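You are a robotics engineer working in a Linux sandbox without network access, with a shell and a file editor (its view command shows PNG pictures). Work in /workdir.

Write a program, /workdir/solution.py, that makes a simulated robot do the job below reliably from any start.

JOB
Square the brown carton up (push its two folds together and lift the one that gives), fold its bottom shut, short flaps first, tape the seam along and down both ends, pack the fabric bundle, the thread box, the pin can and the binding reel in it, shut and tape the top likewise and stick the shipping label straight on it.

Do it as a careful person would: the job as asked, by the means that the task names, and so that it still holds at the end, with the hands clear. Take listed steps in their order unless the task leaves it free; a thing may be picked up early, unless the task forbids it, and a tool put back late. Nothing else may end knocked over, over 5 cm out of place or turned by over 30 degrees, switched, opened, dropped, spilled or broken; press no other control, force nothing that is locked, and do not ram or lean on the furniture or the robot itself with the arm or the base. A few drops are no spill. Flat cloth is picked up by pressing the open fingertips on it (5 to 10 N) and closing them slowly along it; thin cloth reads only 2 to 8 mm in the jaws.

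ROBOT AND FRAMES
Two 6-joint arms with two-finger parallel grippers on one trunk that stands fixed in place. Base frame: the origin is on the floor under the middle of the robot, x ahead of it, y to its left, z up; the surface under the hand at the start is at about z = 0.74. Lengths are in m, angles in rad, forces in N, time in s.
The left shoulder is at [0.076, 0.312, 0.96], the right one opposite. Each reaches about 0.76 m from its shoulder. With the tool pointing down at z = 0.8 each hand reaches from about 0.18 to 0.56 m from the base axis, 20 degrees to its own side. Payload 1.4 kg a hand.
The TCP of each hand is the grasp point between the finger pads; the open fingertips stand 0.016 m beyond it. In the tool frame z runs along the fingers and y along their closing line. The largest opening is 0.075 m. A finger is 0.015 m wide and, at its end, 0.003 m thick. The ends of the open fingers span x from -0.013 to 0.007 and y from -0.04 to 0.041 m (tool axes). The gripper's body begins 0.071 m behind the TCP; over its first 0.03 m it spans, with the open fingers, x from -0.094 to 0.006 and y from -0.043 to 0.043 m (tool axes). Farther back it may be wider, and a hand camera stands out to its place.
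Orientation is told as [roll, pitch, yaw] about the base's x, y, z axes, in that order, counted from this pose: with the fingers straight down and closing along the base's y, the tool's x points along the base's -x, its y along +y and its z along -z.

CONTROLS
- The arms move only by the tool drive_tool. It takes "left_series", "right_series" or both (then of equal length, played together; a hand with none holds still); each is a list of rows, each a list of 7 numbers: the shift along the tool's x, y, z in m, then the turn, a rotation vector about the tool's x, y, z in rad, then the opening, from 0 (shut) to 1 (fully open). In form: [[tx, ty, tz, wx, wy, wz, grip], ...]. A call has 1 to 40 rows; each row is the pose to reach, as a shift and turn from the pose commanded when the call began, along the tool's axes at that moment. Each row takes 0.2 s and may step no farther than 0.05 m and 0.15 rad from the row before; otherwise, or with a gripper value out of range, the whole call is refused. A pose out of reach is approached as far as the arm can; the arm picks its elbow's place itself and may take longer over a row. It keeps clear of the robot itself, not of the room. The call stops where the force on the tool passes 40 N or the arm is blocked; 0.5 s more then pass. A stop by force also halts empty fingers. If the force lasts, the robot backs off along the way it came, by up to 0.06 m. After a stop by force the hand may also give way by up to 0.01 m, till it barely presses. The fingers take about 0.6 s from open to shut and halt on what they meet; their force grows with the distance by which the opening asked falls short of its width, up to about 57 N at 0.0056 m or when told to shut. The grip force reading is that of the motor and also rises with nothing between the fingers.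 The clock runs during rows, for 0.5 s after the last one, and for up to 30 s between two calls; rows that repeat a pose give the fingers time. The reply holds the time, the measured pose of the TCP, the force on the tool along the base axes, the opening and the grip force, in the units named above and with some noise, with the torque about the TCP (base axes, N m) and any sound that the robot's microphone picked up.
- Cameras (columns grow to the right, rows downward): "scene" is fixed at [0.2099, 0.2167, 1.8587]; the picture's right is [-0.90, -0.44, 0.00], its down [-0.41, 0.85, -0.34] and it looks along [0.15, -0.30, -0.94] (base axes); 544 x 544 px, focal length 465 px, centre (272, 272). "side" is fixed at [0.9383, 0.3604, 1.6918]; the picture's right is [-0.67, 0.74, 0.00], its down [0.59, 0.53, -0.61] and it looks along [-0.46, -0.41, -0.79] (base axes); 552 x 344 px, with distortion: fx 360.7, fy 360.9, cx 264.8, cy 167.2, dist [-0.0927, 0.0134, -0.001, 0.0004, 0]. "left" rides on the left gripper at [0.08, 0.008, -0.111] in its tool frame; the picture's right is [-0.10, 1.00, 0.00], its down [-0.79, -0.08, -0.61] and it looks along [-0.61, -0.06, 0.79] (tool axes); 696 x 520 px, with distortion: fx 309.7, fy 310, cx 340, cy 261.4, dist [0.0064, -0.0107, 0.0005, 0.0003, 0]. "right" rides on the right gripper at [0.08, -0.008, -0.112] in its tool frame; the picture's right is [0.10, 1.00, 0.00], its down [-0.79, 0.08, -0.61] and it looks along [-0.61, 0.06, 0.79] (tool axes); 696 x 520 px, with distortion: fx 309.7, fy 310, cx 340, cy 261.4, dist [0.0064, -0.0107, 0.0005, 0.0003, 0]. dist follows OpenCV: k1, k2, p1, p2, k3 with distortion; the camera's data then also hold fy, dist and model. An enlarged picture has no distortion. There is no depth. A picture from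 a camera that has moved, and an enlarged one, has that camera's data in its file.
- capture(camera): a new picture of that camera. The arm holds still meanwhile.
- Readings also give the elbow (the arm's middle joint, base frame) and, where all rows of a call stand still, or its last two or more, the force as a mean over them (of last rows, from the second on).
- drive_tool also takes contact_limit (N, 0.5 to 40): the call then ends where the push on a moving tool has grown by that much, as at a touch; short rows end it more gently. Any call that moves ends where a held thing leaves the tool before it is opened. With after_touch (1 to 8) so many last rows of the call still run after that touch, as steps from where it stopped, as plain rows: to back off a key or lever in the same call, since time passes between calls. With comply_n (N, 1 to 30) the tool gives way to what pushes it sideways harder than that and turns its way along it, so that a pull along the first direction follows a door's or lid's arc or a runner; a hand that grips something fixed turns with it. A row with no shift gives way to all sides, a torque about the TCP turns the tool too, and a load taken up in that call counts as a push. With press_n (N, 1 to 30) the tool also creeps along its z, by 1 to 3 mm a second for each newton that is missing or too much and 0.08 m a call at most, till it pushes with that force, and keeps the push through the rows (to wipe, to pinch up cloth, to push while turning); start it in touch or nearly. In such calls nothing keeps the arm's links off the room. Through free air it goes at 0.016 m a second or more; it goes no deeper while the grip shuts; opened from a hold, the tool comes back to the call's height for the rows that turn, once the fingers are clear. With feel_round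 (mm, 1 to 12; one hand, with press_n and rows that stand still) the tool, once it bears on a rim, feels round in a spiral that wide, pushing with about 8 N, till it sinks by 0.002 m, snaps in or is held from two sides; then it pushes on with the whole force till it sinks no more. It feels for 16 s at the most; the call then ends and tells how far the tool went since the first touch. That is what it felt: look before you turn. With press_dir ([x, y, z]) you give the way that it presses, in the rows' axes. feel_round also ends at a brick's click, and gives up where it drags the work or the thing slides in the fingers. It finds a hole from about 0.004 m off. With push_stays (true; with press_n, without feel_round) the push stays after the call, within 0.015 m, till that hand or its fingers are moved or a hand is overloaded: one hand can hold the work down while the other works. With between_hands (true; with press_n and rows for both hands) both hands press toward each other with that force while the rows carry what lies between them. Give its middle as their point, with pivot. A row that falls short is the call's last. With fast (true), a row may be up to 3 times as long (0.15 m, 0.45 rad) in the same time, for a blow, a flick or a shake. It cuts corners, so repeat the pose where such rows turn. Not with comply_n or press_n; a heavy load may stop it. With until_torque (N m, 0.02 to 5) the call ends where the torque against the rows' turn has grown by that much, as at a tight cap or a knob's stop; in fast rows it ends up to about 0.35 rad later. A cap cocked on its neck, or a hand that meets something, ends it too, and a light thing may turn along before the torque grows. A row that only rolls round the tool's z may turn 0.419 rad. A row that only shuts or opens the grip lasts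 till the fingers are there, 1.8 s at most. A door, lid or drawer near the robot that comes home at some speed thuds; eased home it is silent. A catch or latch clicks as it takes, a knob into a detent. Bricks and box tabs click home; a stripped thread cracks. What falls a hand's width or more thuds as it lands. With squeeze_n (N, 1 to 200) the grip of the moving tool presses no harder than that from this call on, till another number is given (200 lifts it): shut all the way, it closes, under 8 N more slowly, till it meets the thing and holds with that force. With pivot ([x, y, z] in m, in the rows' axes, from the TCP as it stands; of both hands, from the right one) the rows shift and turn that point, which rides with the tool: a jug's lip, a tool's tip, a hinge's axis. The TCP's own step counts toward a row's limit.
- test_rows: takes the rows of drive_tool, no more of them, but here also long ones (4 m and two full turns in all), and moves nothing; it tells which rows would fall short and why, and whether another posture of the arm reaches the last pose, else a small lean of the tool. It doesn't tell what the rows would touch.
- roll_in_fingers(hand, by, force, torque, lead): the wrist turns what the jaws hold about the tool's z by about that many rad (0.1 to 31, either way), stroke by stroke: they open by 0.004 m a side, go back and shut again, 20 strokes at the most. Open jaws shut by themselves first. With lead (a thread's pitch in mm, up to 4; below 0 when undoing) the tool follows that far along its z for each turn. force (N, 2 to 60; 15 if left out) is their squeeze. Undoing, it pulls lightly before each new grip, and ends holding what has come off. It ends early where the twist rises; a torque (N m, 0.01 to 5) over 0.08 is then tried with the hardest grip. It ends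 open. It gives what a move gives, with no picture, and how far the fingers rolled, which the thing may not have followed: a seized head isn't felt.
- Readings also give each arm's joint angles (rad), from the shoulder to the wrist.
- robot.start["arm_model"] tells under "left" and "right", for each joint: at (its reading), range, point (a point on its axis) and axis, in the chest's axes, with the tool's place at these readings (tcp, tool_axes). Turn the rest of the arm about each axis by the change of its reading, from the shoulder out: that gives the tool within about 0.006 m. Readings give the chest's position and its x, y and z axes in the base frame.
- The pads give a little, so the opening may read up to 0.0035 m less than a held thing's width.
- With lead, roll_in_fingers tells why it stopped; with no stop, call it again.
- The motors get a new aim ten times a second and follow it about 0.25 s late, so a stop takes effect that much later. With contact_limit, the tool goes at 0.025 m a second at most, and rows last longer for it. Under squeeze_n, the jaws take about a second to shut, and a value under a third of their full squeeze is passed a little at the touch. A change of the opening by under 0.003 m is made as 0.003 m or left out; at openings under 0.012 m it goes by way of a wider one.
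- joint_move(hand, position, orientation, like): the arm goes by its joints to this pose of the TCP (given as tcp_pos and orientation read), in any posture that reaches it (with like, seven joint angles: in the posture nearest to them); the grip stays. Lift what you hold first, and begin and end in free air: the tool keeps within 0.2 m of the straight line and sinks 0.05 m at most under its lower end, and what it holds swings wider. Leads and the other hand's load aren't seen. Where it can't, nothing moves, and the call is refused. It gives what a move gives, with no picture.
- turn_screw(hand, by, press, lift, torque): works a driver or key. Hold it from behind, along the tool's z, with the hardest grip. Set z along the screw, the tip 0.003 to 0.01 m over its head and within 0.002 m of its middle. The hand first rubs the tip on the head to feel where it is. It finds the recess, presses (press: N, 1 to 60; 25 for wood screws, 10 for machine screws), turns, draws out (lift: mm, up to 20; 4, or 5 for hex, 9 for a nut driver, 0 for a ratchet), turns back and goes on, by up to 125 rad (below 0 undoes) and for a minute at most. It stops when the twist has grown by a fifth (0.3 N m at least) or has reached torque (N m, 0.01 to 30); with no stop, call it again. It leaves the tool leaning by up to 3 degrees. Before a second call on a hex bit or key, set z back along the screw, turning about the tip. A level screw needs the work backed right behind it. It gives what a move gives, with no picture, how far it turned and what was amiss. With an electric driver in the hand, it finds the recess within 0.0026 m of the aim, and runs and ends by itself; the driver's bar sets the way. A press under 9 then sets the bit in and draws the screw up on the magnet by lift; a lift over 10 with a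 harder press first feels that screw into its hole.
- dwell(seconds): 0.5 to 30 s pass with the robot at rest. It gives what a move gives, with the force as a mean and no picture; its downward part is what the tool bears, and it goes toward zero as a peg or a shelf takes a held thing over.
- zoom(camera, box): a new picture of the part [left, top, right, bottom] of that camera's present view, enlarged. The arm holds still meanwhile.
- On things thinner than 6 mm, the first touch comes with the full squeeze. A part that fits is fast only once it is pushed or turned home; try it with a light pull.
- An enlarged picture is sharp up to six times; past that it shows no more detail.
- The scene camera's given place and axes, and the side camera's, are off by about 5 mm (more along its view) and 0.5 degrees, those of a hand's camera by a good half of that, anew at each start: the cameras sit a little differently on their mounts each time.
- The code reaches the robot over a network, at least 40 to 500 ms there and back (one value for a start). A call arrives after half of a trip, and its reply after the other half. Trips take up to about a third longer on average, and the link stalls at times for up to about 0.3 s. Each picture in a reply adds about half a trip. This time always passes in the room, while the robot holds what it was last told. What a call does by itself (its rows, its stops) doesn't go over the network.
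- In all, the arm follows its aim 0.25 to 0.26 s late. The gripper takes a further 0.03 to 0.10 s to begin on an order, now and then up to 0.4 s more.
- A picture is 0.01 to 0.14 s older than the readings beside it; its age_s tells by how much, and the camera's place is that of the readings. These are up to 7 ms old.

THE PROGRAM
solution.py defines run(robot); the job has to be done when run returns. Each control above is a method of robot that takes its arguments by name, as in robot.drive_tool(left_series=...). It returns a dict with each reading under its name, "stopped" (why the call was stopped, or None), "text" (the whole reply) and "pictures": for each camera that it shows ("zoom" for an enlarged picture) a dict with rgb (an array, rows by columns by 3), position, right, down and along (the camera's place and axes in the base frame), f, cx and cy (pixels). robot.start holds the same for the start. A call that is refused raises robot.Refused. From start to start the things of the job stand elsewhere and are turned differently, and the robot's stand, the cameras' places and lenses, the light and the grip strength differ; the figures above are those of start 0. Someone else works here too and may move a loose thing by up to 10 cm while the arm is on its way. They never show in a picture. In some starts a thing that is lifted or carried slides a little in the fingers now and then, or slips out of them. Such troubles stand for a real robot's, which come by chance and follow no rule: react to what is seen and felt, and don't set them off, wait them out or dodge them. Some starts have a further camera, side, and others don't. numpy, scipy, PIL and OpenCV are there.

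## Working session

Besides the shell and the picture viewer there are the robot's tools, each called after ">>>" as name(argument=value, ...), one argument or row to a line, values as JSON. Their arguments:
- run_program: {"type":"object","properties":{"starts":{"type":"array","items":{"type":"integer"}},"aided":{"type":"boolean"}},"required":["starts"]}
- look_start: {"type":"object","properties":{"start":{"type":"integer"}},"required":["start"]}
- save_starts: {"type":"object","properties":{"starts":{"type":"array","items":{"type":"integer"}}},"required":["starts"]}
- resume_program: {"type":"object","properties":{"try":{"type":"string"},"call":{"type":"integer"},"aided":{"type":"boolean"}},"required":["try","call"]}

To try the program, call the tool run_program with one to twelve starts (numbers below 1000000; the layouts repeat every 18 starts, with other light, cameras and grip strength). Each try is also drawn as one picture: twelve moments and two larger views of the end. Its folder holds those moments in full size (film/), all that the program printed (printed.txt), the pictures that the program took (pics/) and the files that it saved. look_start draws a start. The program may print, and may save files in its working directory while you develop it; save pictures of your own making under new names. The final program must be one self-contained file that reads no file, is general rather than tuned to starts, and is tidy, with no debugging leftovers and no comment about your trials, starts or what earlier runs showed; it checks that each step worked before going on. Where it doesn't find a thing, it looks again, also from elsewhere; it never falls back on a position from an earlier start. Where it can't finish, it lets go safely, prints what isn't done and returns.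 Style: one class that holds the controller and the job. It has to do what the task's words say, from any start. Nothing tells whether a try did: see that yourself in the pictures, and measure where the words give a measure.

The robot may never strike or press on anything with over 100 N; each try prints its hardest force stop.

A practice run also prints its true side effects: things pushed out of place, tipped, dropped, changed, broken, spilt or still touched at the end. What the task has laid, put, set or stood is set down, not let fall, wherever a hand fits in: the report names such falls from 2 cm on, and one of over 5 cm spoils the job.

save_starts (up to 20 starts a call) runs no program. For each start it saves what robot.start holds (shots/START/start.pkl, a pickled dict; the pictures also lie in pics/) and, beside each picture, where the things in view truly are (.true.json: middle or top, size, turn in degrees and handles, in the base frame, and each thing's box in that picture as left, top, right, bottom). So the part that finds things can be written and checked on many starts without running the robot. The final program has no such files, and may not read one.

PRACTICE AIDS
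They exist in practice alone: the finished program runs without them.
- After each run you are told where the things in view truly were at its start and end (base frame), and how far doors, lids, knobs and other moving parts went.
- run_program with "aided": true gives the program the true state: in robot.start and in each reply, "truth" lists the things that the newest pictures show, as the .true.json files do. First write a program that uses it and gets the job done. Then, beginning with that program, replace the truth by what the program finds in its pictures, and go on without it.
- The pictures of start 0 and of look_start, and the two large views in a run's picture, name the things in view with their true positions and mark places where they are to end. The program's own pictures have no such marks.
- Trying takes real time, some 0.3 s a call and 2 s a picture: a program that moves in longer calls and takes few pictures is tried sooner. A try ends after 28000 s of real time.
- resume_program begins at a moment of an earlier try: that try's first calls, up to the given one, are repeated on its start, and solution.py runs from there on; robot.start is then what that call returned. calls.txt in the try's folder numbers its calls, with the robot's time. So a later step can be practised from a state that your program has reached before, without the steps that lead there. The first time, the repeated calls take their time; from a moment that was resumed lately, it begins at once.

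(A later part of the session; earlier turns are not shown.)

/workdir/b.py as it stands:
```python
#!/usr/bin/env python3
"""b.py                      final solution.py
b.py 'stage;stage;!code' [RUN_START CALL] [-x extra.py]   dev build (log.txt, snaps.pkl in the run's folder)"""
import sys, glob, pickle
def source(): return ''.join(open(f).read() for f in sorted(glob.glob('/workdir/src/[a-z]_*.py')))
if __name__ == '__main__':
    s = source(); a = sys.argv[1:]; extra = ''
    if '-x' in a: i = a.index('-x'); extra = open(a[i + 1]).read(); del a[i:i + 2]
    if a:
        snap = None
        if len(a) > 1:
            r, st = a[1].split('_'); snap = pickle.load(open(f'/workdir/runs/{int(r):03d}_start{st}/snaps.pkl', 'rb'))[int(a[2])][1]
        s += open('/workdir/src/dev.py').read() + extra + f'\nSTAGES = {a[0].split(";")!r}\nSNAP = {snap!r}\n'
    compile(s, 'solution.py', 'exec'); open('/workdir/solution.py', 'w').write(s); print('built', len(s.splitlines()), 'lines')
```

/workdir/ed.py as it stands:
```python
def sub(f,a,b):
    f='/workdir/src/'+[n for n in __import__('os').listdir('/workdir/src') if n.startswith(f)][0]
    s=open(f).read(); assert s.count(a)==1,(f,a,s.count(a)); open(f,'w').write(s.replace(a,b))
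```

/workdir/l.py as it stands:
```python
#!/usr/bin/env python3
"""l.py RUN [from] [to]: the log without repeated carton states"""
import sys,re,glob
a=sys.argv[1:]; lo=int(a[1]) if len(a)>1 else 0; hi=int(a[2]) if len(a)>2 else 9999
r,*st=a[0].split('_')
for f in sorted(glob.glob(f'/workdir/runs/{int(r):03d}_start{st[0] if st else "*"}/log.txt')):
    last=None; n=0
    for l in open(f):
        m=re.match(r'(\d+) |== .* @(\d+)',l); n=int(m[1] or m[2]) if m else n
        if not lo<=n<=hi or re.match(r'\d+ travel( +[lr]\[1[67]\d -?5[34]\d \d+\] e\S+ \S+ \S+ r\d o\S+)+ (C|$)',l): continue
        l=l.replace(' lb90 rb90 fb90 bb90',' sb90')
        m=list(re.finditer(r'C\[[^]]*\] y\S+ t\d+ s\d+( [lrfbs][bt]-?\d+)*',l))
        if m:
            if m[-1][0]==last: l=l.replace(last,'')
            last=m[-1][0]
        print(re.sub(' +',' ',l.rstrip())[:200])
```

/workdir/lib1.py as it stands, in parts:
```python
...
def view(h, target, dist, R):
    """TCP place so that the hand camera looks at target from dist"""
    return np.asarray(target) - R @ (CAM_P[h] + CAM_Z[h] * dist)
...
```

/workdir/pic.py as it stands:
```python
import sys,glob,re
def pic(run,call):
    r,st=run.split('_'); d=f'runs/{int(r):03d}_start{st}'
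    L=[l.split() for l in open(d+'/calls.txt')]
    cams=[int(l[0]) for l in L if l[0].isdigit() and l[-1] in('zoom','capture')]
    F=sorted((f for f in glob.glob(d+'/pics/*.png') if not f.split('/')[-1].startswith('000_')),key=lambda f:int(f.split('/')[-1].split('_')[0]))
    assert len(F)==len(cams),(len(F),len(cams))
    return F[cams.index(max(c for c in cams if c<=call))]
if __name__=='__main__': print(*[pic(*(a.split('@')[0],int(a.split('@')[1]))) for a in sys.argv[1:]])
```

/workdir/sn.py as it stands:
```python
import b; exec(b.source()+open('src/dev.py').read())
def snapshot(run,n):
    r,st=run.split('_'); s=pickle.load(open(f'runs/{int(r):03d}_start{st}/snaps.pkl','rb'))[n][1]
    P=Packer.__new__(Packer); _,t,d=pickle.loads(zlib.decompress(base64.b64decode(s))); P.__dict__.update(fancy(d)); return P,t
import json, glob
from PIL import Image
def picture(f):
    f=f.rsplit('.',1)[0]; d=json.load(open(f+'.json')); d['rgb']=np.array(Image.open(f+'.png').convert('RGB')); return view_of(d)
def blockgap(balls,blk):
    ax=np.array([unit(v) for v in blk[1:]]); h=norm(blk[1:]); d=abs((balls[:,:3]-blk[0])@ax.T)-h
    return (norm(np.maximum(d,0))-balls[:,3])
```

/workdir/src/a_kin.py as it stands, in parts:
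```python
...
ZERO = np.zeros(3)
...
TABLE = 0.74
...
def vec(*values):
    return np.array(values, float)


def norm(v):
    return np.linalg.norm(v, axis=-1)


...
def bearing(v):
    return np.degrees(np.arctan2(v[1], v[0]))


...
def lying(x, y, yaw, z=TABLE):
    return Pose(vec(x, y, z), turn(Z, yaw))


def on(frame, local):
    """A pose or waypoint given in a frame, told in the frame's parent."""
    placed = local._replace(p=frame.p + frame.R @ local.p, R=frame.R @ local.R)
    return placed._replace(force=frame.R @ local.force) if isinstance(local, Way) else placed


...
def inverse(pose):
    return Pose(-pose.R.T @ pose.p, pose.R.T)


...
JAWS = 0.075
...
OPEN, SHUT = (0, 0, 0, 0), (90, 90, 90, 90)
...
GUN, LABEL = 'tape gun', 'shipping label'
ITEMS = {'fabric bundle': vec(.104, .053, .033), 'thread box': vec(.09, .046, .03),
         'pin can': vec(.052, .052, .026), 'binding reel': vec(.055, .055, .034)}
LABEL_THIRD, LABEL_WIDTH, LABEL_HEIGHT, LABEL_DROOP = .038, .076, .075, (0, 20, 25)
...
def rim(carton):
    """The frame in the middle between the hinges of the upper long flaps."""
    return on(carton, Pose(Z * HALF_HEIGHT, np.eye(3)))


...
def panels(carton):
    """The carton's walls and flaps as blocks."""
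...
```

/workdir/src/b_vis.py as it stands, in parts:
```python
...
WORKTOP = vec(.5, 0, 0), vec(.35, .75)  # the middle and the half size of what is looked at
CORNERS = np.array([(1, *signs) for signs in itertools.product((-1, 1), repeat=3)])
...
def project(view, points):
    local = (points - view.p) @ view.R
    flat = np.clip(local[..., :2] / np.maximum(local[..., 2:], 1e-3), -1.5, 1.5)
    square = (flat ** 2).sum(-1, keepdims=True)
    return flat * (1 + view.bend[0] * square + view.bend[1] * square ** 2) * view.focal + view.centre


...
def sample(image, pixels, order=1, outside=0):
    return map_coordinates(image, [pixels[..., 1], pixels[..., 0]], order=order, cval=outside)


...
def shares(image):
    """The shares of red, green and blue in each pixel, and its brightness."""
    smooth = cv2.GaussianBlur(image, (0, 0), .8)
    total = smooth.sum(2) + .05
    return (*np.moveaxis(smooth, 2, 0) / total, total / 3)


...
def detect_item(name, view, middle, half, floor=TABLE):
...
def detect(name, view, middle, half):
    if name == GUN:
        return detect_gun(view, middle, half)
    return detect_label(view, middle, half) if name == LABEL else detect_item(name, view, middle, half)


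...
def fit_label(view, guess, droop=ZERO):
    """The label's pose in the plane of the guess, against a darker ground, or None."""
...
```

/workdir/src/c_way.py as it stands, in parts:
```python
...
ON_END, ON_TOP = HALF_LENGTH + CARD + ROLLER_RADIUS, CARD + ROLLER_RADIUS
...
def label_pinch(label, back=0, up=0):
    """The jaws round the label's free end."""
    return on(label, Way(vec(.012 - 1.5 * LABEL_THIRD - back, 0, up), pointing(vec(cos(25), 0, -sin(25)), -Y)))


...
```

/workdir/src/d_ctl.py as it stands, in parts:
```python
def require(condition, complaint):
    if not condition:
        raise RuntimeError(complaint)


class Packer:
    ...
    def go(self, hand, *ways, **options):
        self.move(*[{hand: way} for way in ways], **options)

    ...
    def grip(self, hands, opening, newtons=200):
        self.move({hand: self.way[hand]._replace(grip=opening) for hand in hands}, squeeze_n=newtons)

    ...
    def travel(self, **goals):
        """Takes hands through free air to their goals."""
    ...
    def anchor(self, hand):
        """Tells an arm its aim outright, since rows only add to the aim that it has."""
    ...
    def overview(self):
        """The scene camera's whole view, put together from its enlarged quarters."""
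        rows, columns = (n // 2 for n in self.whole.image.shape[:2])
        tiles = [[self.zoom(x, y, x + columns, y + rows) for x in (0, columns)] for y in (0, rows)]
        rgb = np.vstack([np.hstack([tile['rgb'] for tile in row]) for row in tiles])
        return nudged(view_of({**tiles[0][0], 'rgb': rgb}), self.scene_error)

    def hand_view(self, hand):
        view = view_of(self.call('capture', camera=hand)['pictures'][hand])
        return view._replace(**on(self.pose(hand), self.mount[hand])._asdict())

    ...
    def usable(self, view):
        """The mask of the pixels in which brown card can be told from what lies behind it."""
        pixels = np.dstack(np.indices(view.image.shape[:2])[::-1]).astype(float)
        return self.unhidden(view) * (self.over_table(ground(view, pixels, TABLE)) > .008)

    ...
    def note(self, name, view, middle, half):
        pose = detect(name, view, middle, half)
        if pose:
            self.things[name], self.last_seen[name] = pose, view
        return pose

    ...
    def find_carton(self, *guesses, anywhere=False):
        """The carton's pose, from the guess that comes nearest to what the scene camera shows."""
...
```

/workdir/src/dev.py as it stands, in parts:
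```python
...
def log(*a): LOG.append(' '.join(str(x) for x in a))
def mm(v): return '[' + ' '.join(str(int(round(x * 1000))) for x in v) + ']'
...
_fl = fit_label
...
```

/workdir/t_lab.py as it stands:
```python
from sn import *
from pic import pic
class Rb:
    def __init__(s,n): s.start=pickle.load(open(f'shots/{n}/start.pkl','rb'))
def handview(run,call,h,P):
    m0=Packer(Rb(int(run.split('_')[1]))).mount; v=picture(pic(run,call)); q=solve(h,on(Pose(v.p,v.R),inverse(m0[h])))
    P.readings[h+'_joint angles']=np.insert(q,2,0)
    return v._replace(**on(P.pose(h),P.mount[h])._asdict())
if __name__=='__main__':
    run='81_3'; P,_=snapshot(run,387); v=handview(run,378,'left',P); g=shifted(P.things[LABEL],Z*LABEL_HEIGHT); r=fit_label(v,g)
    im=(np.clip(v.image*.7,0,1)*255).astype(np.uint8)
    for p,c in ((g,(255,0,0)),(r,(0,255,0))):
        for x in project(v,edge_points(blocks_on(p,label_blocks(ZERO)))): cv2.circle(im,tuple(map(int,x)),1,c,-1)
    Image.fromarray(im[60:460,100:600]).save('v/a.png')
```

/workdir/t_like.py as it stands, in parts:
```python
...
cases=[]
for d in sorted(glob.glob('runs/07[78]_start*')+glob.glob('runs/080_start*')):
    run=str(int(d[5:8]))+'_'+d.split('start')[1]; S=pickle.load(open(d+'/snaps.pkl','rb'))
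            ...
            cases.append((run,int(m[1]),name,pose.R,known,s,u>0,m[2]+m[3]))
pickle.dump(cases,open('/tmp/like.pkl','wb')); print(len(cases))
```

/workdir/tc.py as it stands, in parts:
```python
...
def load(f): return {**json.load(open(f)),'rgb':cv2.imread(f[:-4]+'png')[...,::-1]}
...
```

View /workdir/v/a.png

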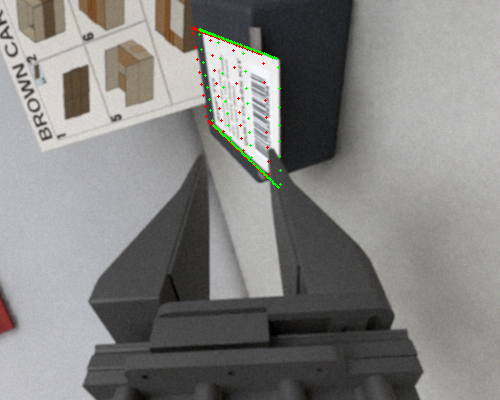

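```bash
cd /workdir && export OMP_NUM_THREADS=1 && python3 - <<'E'
from ed import sub
sub('b','''def fit_label(view, guess, droop=ZERO):
    """The label's pose in the plane of the guess, against a darker ground, or None."""
    def placed(x):
        return on(guess, lying(*x, 0))
''','''def fit_label(view, guess, droop=ZERO, height_spread=1e-5):
    """The label's pose, parallel to the guess and against a darker ground, or None."""
    def placed(x):
        return on(guess, lying(*x))
''')
sub('b',"vec(.02, .02, 15), paper","vec(.02, .02, 15, height_spread), paper")
sub('b','''which is less blue than card, on both''','''which is redder than card, on both''')
sub('b','''    blue = sample(shares(view.image)[2], project(view, points))
    return (blue[:, 1:3].max(1) < .85 * np.median(blue[:, ::3])).mean()''','''    redness = sample(cv2.GaussianBlur(view.image[..., 0] - view.image[..., 1], (0, 0), .8), project(view, points))
    return (redness[:, 1:3].min(1) > 1.3 * np.median(redness[:, ::3])).mean()''')
E
cat > t.py <<'E'
from t_lab import *
import re
for d in sorted(glob.glob('runs/078_start*')+glob.glob('runs/08*_start*')):
    run=str(int(d[5:8]))+'_'+d.split('start')[1]; S=pickle.load(open(d+'/snaps.pkl','rb')); P,_=snapshot(run,max(S))
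    for l in open(d+'/log.txt'):
        if m:=re.match(r'(\d+) +SEEN shipping label \[(\d+) (\d+)\] y(\S+)',l): g=lying(int(m[2])/1000,int(m[3])/1000,int(m[4]),TABLE+LABEL_HEIGHT)
        if (m:=re.match(r"(\d+) +labelfit \('\[\d+ \d+ 815\]', '(.*?)'",l)):
            r=_fl(handview(run,int(m[1]),'left',P),g,ZERO,.02) if 0 else __import__('sn')._fl(handview(run,int(m[1]),'left',P),g,ZERO,.02)
            print(run,m[2],r and mm(on(inverse(g),r).p),r and round(bearing(on(inverse(g),r).R[:,0]),1))
E
python3 t.py
```

```text
78_9 [-4 5 0] [-9 2 2] 0.3
80_0 [-2 1 0] [-6 1 2] -0.1
80_4 [0 1 0] [-2 0 0] 0.3
80_8 [0 1 0] [-2 0 1] 0.4
81_10 [7 2 0] [-1 -1 5] -0.5
81_11 [-2 1 0] [-2 0 0] -0.2
81_3 [-16 0 0] [-9 1 -3] -0.2
81_3 [-16 0 0] [-8 1 -4] -0.2
81_3 [-12 3 0] [-9 1 -3] -0.2
81_3 [-15 1 0] [-9 1 -4] -0.1
81_5 [13 4 0] [0 -2 6] 0.2
```

```bash
cd /workdir && export OMP_NUM_THREADS=1 && python3 - <<'E'
from ed import sub
sub('c',"vec(.012 - 1.5 * LABEL_THIRD","vec(.016 - 1.5 * LABEL_THIRD")
sub('e',"label_pinch(label, .045, .035)","label_pinch(label, .05, .035)")
sub('e',"fit_label(self.hand_view('left'), label)","fit_label(self.hand_view('left'), label, height_spread=.02)")
sub('e',"label_pinch(label, .035), label_pinch(label, .004)","label_pinch(label, .04), label_pinch(label)")
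sub('e',"label_pinch(label, -.006, .04), label_pinch(label, -.01, .11)","label_pinch(label, -.01, .04), label_pinch(label, -.014, .11)")
sub('e',"(.025 - ON_END, ON_TOP, 0, 1, 6), (-.02, ON_TOP, 0, .4, 6))","(.025 - ON_END, ON_TOP, 0, 1, 7), (-.02, ON_TOP, 0, .4, 8))")
sub('e',"(.04, ON_TOP, 28, .4, 6), (ON_END - .03, ON_TOP, 55, .4, 6)","(.04, ON_TOP, 28, .4, 8), (ON_END - .03, ON_TOP, 55, .4, 6.5)")
E
./l.py 81_6 57 122 | grep -v "travel" | cut -c1-190 | grep -v "put\|SEEN [ft]"; ./l.py 81_5 60 76 | cut -c1-150; grep -n "leant" runs/08[01]*/log.txt runs/078*/log.txt | cut -c1-250
```

```text
== make_room @57
61 SEEN pin can [460 -346] y135 true [461 -346 753] y-111.0 t0
61 SEEN binding reel [399 -197] y0 true [399 -196 757] y-11.0 t0
 ZONE flat [460 -10] bench [455 -20] edge [ 0.353 -0.08 ]
 SPOT tape gun [580 -420] 50 5s
62 SEEN binding reel [399 -197] y0 true [399 -196 757] y-11.0 t0
 SPOT binding reel [460 -580] 60 1s
64 like 0.00 [-12 24 0]
FAILED RuntimeError('the binding reel has moved')
65 let_go r[403 -199 811] e[2 0 1] r0 o75.1
66 let_go r[413 -200 866] e[0 0 -3] r0 o75.1
68 SEEN C[509 68 746] y4.4 s2.0 up(0, 0, 0, 0) fit 0.84 true 0s
== make_room @68
72 SEEN pin can [460 -346] y135 true [461 -346 753] y-111.0 t0
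72 SEEN binding reel [443 -237] y0 true [444 -236 757] y-12.0 t0
 ZONE flat [460 -10] bench [455 -20] edge [ 0.353 -0.08 ]
 SPOT tape gun [580 -420] 50 5s
73 SEEN binding reel [443 -237] y0 true [444 -236 757] y-12.0 t0
 SPOT binding reel [460 -580] 60 1s
75 like 0.90 [-4 -4 0]
76 pick r[436 -239 757] e[-1 2 -1] r0 o75.1
77 grip r[436 -239 754] e[-2 2 -4] r0 o54.4
78 pick r[436 -240 804] e[-1 1 -4] r1 o54.4
82 grip r[456 -583 753] e[-3 0 -1] r0 o74.5
85 SEEN binding reel None true [466 -575 757] y47.0 t0
89 SEEN binding reel None true [466 -575 757] y47.0 t0
91 SEEN binding reel [457 -578] y0 true [466 -575 757] y47.0 t0
 SPOT tape gun [580 -420] 50 5s
95 like 0.59 [4 -2 0]
96 pick r[612 -246 755] e[-1 1 0] r0 o59.5
97 grip r[612 -247 756] e[-1 0 2] r0 o21.8
98 pick r[611 -247 799] e[-2 0 -5] r1 o21.8
102 grip r[557 -447 755] e[-1 -1 -1] r0 o59.8
== open_carton @104
105 SEEN C[509 68 746] y4.4 s2.0 up(0, 0, 0, 0) fit 0.84 true 0s
107 drag l[459 114 751] e[-1 4 -1] r1 o0.0 r[455 -131 750] e[-5 -1 -2] r1 o0.0 C[469 2 746] y-1 t0 s2
108 drag l[457 113 779] e[-3 3 -3] r1 o0.0 r[460 -130 781] e[0 0 -1] r0 o0.0
110 SEEN C[468 0 746] y-0.6 s2.0 up(0, 0, 0, 0) fit 0.80 true 0s
112 open_carton l[469 193 742] e[-1 -3 19] r1 o37.7 r[466 -193 738] e[0 1 13] r1 o0.0
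113 push l[467 175 743] e[-3 6 5] r1 o38.1 r[465 -191 739] e[-1 2 -1] r0 o0.0 C[470 -7 746] y0 t0 s2
114 push l[467 173 743] e[-2 4 5] r1 o38.1 r[464 -188 739] e[-2 5 -1] r0 o0.0
115 push l[466 171 763] e[-3 4 -5] r1 o38.1 r[466 -189 740] e[0 4 0] r0 o0.0 C[468 -8 756] y0 t3 s2
116 push l[465 168 793] e[-5 4 -5] r1 o38.1 r[465 -187 739] e[-1 7 -1] r1 o0.0 C[468 -9 771] y0 t8 s2
117 push l[465 161 822] e[-5 4 -6] r1 o38.1 r[465 -185 740] e[-1 9 0] r1 o0.0 C[468 -11 786] y0 t13 s2
118 push l[468 149 852] e[-1 1 -6] r3 o38.1 r[463 -193 740] e[-3 0 0] r2 o0.0 C[469 -8 752] y-1 t1 s5 stopped in row 3 (left hand): the force on the tool passed its limit at 40 N (the readin
FAILED RuntimeError('a move was stopped in row 3 (left hand): the force on the tool passed its limit at 40 N (the readings are from after the stop); the commanded pose is now the measured on
119 let_go l[466 144 854] e[-2 -5 1] r2 o53.0 r[464 -189 741] e[1 5 1] r2 o15.0 C[470 5 750] y-1 t0 s5
120 let_go r[458 -188 797] e[1 3 -2] r2 o15.0
121 let_go l[467 157 905] e[-1 -2 -7] r2 o53.0
61 SEEN fabric bundle [418 359] y75 true [415 359 756] y75.0 t0
61 SEEN thread box [522 421] y87 true [518 420 755] y-93.0 t0
61 SEEN pin can [450 -163] y90 true [438 -167 753] y-144.0 t0
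61 SEEN binding reel [452 -307] y0 true [440 -312 757] y58.0 t0
61 SEEN tape gun [672 -142] y30 true [658 -155 769] y29.0 t0
 ZONE flat [480 10] bench [455 -20] edge [ 0.377 -0.09 ]
 SPOT tape gun [560 -420] 50 5s
62 SEEN pin can [450 -163] y90 true [438 -167 753] y-144.0 t0
 SPOT pin can [500 -600] -150 1s
63 travel r[452 -165 803] e[2 0 3] r1 o75.0 C[500 86 746] y0 t0 s2
64 like 0.43 [-2 12 0]
65 travel r[448 -155 802] e[0 -2 2] r0 o75.0
66 like 0.41 [-2 4 0]
67 pick r[446 -150 750] e[0 -1 0] r0 o75.0
68 grip r[444 -150 747] e[-2 -1 -3] r0 o0.2
FAILED RuntimeError('the jaws have missed the pin can')
69 let_go r[444 -149 747] e[0 1 0] r0 o15.2
70 let_go r[446 -137 804] e[2 0 -2] r0 o15.2
72 SEEN C[507 89 746] y1.3 s2.0 up(0, 0, 0, 0) fit 0.75 true 0s
== make_room @72
76 SEEN fabric bundle [418 359] y75 true [415 359 756] y75.0 t0
76 SEEN thread box [522 421] y88 true [518 420 755] y-93.0 t0
76 SEEN pin can [497 -249] y135 true [485 -253 753] y-144.0 t0
76 SEEN binding reel [452 -307] y0 true [440 -312 757] y58.0 t0
76 SEEN tape gun [672 -142] y30 true [658 -155 769] y29.0 t0
 ZONE flat [480 10] bench [455 -20] edge [ 0.377 -0.09 ]
 SPOT tape gun [560 -420] 50 5s
runs/081_start6/log.txt:300:291 pack  l[432 14 771] e[0 0 2] r1 o44.9 C[458 -24 785] y3 t90 s88 lb90 rb90 fb90 bb90 ft-3 the left forearm leant on something, up to 8 N 
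runs/078_start15/log.txt:316:303 grip  r[428 -119 767] e[4 10 -8] r1 o63.1 C[452 -82 785] y-1 t90 s88 lb90 rb90 fb90 bb90 lt-4 the right forearm leant on something, up to 4 N 
runs/078_start15/log.txt:317:304 pack  r[447 -119 931] e[1 11 -22] r3 o63.1 C[451 -83 785] y-1 t90 s88 lb90 rb90 fb90 bb90 the right forearm leant on something, up to 4 N 
```

```bash
cd /workdir && export OMP_NUM_THREADS=1 && grep -h -B2 "FAILED.*slipped" runs/07[789]*/log.txt runs/08*/log.txt | cut -c1-230 | grep -v "^--\|FAILED"; sed -i "s#glob.glob('runs/07\[78\]_start\*')+glob.glob('runs/080_start\*')#glob.glob('runs/078_start*')+glob.glob('runs/08*_start*')#" t_like.py; python3 t_like.py; cat > t.py <<'E'
from sn import *
def lk(known, seen, usable):
    known, seen = (cv2.GaussianBlur(image, (0, 0), 1.5) for image in (known, seen))
    size, spare = len(known), len(seen) - len(known)
    scores = [(0, 0, 0,0)]
    for i, j in itertools.product(range(0, spare + 1, 2), repeat=2):
        mask = usable[i:i + size, j:j + size]
        if mask.mean() > .2:
            a, b = known[mask], seen[i:i + size, j:j + size][mask]
            a, b = (a - a.mean(0)).ravel(), (b - b.mean(0)).ravel()
            scores.append((a @ b / (norm(a) * max(norm(b), norm(a)*.6) + 1e-6), i, j, norm(b)/norm(a)))
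    score, i, j,r = max(scores)
    return score * (0 < i < spare and 0 < j < spare), int(i - spare / 2), int(j - spare / 2),r
out=[]
for run,call,name,R,known,s,u,old in pickle.load(open('/tmp/like.pkl','rb')):
    c=42-(42 if name==GUN else int(round(400*ITEMS[name][0])))
    cut=lambda im: im[c:len(im)-c,c:len(im)-c]
    r=lk(cut(known),cut(s),cut(u)); out.append((r[0],f'{run}@{call} {name[:4]} {old} -> {r[0]:.2f} {r[1]},{r[2]} k{r[3]:.1f}'))
out.sort(); print(*[o[1] for o in out[:16]],sep='\n'); print(len(out))
E
python3 t.py
```

```text
79 grip  r[577 -220 755] e[0 -2 1] r0 o21.8 C[523 66 746] y-21 t0 s2  
80 pick  r[596 -218 821] e[19 0 17] r5 o0.0 C[523 66 746] y-21 t0 s2  stopped in row 6 (right hand): the held thing left the tool; the commanded pose is now the measured one stopped in row 6 (right hand): the held thing left the t
336 hold_seam  l[423 9 828] e[-5 -1 -5] r1 o73.8 C[474 -17 785] y52 t90 s90 lb90 rb90 fb90 bb90 lt90 rt87 ft90 bt90 
337 travel  r[370 -584 930] e[-213 -471 151] r96 o0.0 C[479 -21 785] y52 t90 s90 lb90 rb90 fb90 bb90 lt89 rt87 ft81 bt80 stopped in row 4 (right hand): the held thing left the tool; the commanded pose is now the measured one stopp
107
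78_15@278 pin  0.00[-24 -24 0] -> 0.00 24,10 k0.1
78_9@64 pin  0.38[4 6 0] -> 0.00 -24,14 k1.2
80_4@214 fabr 0.00[24 -4 0] -> 0.00 24,-6 k0.7
80_8@350 tape 0.81[-4 -2 0] -> 0.00 24,24 kinf
81_6@64 bind 0.00[-12 24 0] -> 0.00 24,-18 k1.2
81_5@64 pin  0.43[-2 12 0] -> 0.32 4,-14 k0.6
80_5@77 tape 0.51[6 0 0] -> 0.50 10,6 k1.3
78_7@93 tape 0.46[-6 -6 0] -> 0.50 -2,-4 k1.4
81_11@90 tape 0.50[4 -2 0] -> 0.51 6,2 k1.2
81_5@92 tape 0.52[8 2 0] -> 0.51 10,6 k1.3
78_15@254 fabr 0.54[-2 2 0] -> 0.53 -2,2 k0.8
81_3@99 tape 0.57[6 -2 0] -> 0.54 6,-2 k0.9
81_10@82 tape 0.54[-2 -4 0] -> 0.54 -6,-2 k1.2
80_3@99 tape 0.56[6 0 0] -> 0.56 8,0 k0.9
81_6@95 tape 0.59[4 -2 0] -> 0.58 4,0 k1.4
80_4@64 tape 0.59[0 -2 0] -> 0.58 -2,-2 k1.1
107/workdir/t.py:11: RuntimeWarning: divide by zero encountered in scalar divide
  scores.append((a @ b / (norm(a) * max(norm(b), norm(a)*.6) + 1e-6), i, j, norm(b)/norm(a)))
```

```bash
cd /workdir && export OMP_NUM_THREADS=1 && grep " anchor " runs/08*/log.txt | cut -c6-75 | head -30; grep -h "out of reach" runs/081*/log.txt | cut -c1-20,100-260 | head; python3 - <<'E'
from ed import sub
sub('b',"(norm(a) * norm(b) + 1e-6)","(norm(a) * max(norm(b), .7 * norm(a)) + 1e-6)")
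sub('d','''        pose = detect(name, view, middle, half)
''','''        """Looks for a thing outside the carton, and keeps its pose if it is seen."""
        if self.carton and self.carton.down == SHUT:
            outline = cv2.convexHull(np.int32(project(view, CORNERS @ panels(self.carton)).reshape(-1, 2)))
            view = view._replace(image=cv2.fillConvexPoly(view.image.copy(), outline, (0, 0, 0)))
        pose = detect(name, view, middle, half)
''')
sub('d','''                self.anchor(hand)

''','''                self.anchor(hand)
            require(norm(self.pose(hand).p - goal.p) < .03, f'the {hand} hand is held up')

''')
sub('e','''        self.travel(**{hand: ways[0]})
        self.go(hand, *ways[1:], step=.012)
        self.load[hand] = None
        self.grip([hand], (ITEMS[name][1] + .008) / JAWS)
        self.go(hand, *ways[-2::-1])
        self.find_carton(self.carton)
''','''        try:
            self.travel(**{hand: ways[0]})
            self.go(hand, *ways[1:], step=.012)
        except RuntimeError:
            if self.load[hand] or norm((self.pose(hand).p - self.carton.p)[:2]) > .12:
                raise
            self.go(hand, ways[0])  # it slipped over the opening, so it may lie inside
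            self.find_carton(self.carton)
            return require(not self.note(name, self.overview(), *WORKTOP), f'the {name} fell beside the carton')
        require(self.pose(hand).p[2] < rim(self.carton).p[2] - .015, f'the {name} does not go into the carton')
        self.load[hand] = None
        self.grip([hand], (ITEMS[name][1] + .008) / JAWS)
        self.go(hand, *ways[-2::-1])
        self.find_carton(self.carton)
''')
sub('b',"def detect_item(name, view, middle, half, floor=TABLE):","def detect_item(name, view, middle, half):")
sub('b',"half, floor + size[2]), size[0] / 2)","half, TABLE + size[2]), size[0] / 2)")
sub('b',"half, floor + size[2] * (1","half, TABLE + size[2] * (1")
E
grep -h "^[0-9]* pack .* 7[0-9][0-9]\] e" runs/08*/log.txt | awk '{print $5}' | sort | uniq -c | tr '\n' ' '
```

```text
080_start0/log.txt:2 anchor  l[174 544 989] e[0 -1 -1] r1 o74.9  
080_start0/log.txt:3 anchor  r[172 -542 988] e[-2 3 -2] r1 o74.9  
080_start3/log.txt:2 anchor  l[175 545 990] e[1 0 0] r0 o75.1  
080_start3/log.txt:3 anchor  r[171 -547 992] e[-3 -2 2] r1 o75.1  
080_start4/log.txt:2 anchor  l[171 544 990] e[-3 -1 0] r1 o74.9  
080_start4/log.txt:3 anchor  r[172 -548 991] e[-2 -3 1] r1 o74.9  
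080_start5/log.txt:2 anchor  l[173 542 990] e[-1 -3 0] r0 o75.0  
080_start5/log.txt:3 anchor  r[174 -546 988] e[0 -1 -2] r1 o75.0  
080_start5/log.txt:121 anchor  r[175 -543 985] e[1 2 -5] r1 o17.6 C[39
080_start5/log.txt:130 anchor  r[174 -543 985] e[0 2 -5] r1 o17.6 C[39
080_start5/log.txt:139 anchor  r[175 -543 985] e[1 2 -5] r1 o17.6 C[39
080_start5/log.txt:148 anchor  r[174 -544 985] e[0 1 -5] r1 o17.6 C[39
080_start6/log.txt:2 anchor  l[171 546 989] e[-3 1 -1] r1 o75.1  
080_start6/log.txt:3 anchor  r[175 -548 994] e[1 -3 4] r1 o75.1  
080_start8/log.txt:2 anchor  l[173 545 989] e[-1 0 -1] r0 o75.0  
080_start8/log.txt:3 anchor  r[170 -544 990] e[-4 1 0] r1 o75.0  
080_start8/log.txt:84 anchor  l[174 545 993] e[0 0 3] r0 o75.0 C[523 6
080_start8/log.txt:85 anchor  r[173 -542 990] e[-1 3 0] r1 o15.0 C[523
080_start8/log.txt:342 anchor  l[173 547 991] e[-1 2 1] r1 o74.5 C[478
080_start8/log.txt:343 anchor  r[173 -540 985] e[-1 5 -5] r2 o15.0 C[4
081_start10/log.txt:2 anchor  l[174 544 989] e[0 -1 -1] r1 o74.9  
081_start10/log.txt:3 anchor  r[174 -544 989] e[0 1 -1] r0 o74.9  
081_start11/log.txt:2 anchor  l[174 546 989] e[0 1 -1] r0 o74.9  
081_start11/log.txt:3 anchor  r[172 -546 990] e[-2 -1 0] r1 o74.9  
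081_start12/log.txt:2 anchor  l[171 545 989] e[-3 0 -1] r1 o75.0  
081_start12/log.txt:3 anchor  r[169 -542 985] e[-5 3 -5] r1 o75.0  
081_start3/log.txt:2 anchor  l[174 545 989] e[0 0 -1] r0 o75.1  
081_start3/log.txt:3 anchor  r[171 -547 992] e[-3 -2 2] r1 o75.1  
081_start5/log.txt:2 anchor  l[174 545 989] e[0 0 -1] r0 o75.0  
081_start5/log.txt:3 anchor  r[175 -545 988] e[1 0 -2] r1 o75.0  
      2 762]       1 763]       2 764]       3 765]       2 767]       2 771]       3 772]       8 773]       2 774]       3 775]       3 776]       2 777]       2 778] 
```

```bash
cd /workdir && export OMP_NUM_THREADS=1 && python3 b.py '!job(self)' && Q=-q python3 dr.py '!job(self,"make_room")' 13 16 | cut -c1-400
```

```text
built 1921 lines
lay_label 484 one.<locals>.<lambda>() got an unexpected keyword argument 'height_spread'
13: 937s end_tape/roll arms 0.018; fetch/pick feeder left 0.005; EXC TypeError("one.<locals>.<lambda>() got an unexpected keyword argument 'height_spread'")['logged', 'lay_label', 'take_label'] 0.000
lay_label 486 one.<locals>.<lambda>() got an unexpected keyword argument 'height_spread'
16: 950s end_tape/roll arms 0.018; EXC TypeError("one.<locals>.<lambda>() got an unexpected keyword argument 'height_spread'")['logged', 'lay_label', 'take_label'] 0.000
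```

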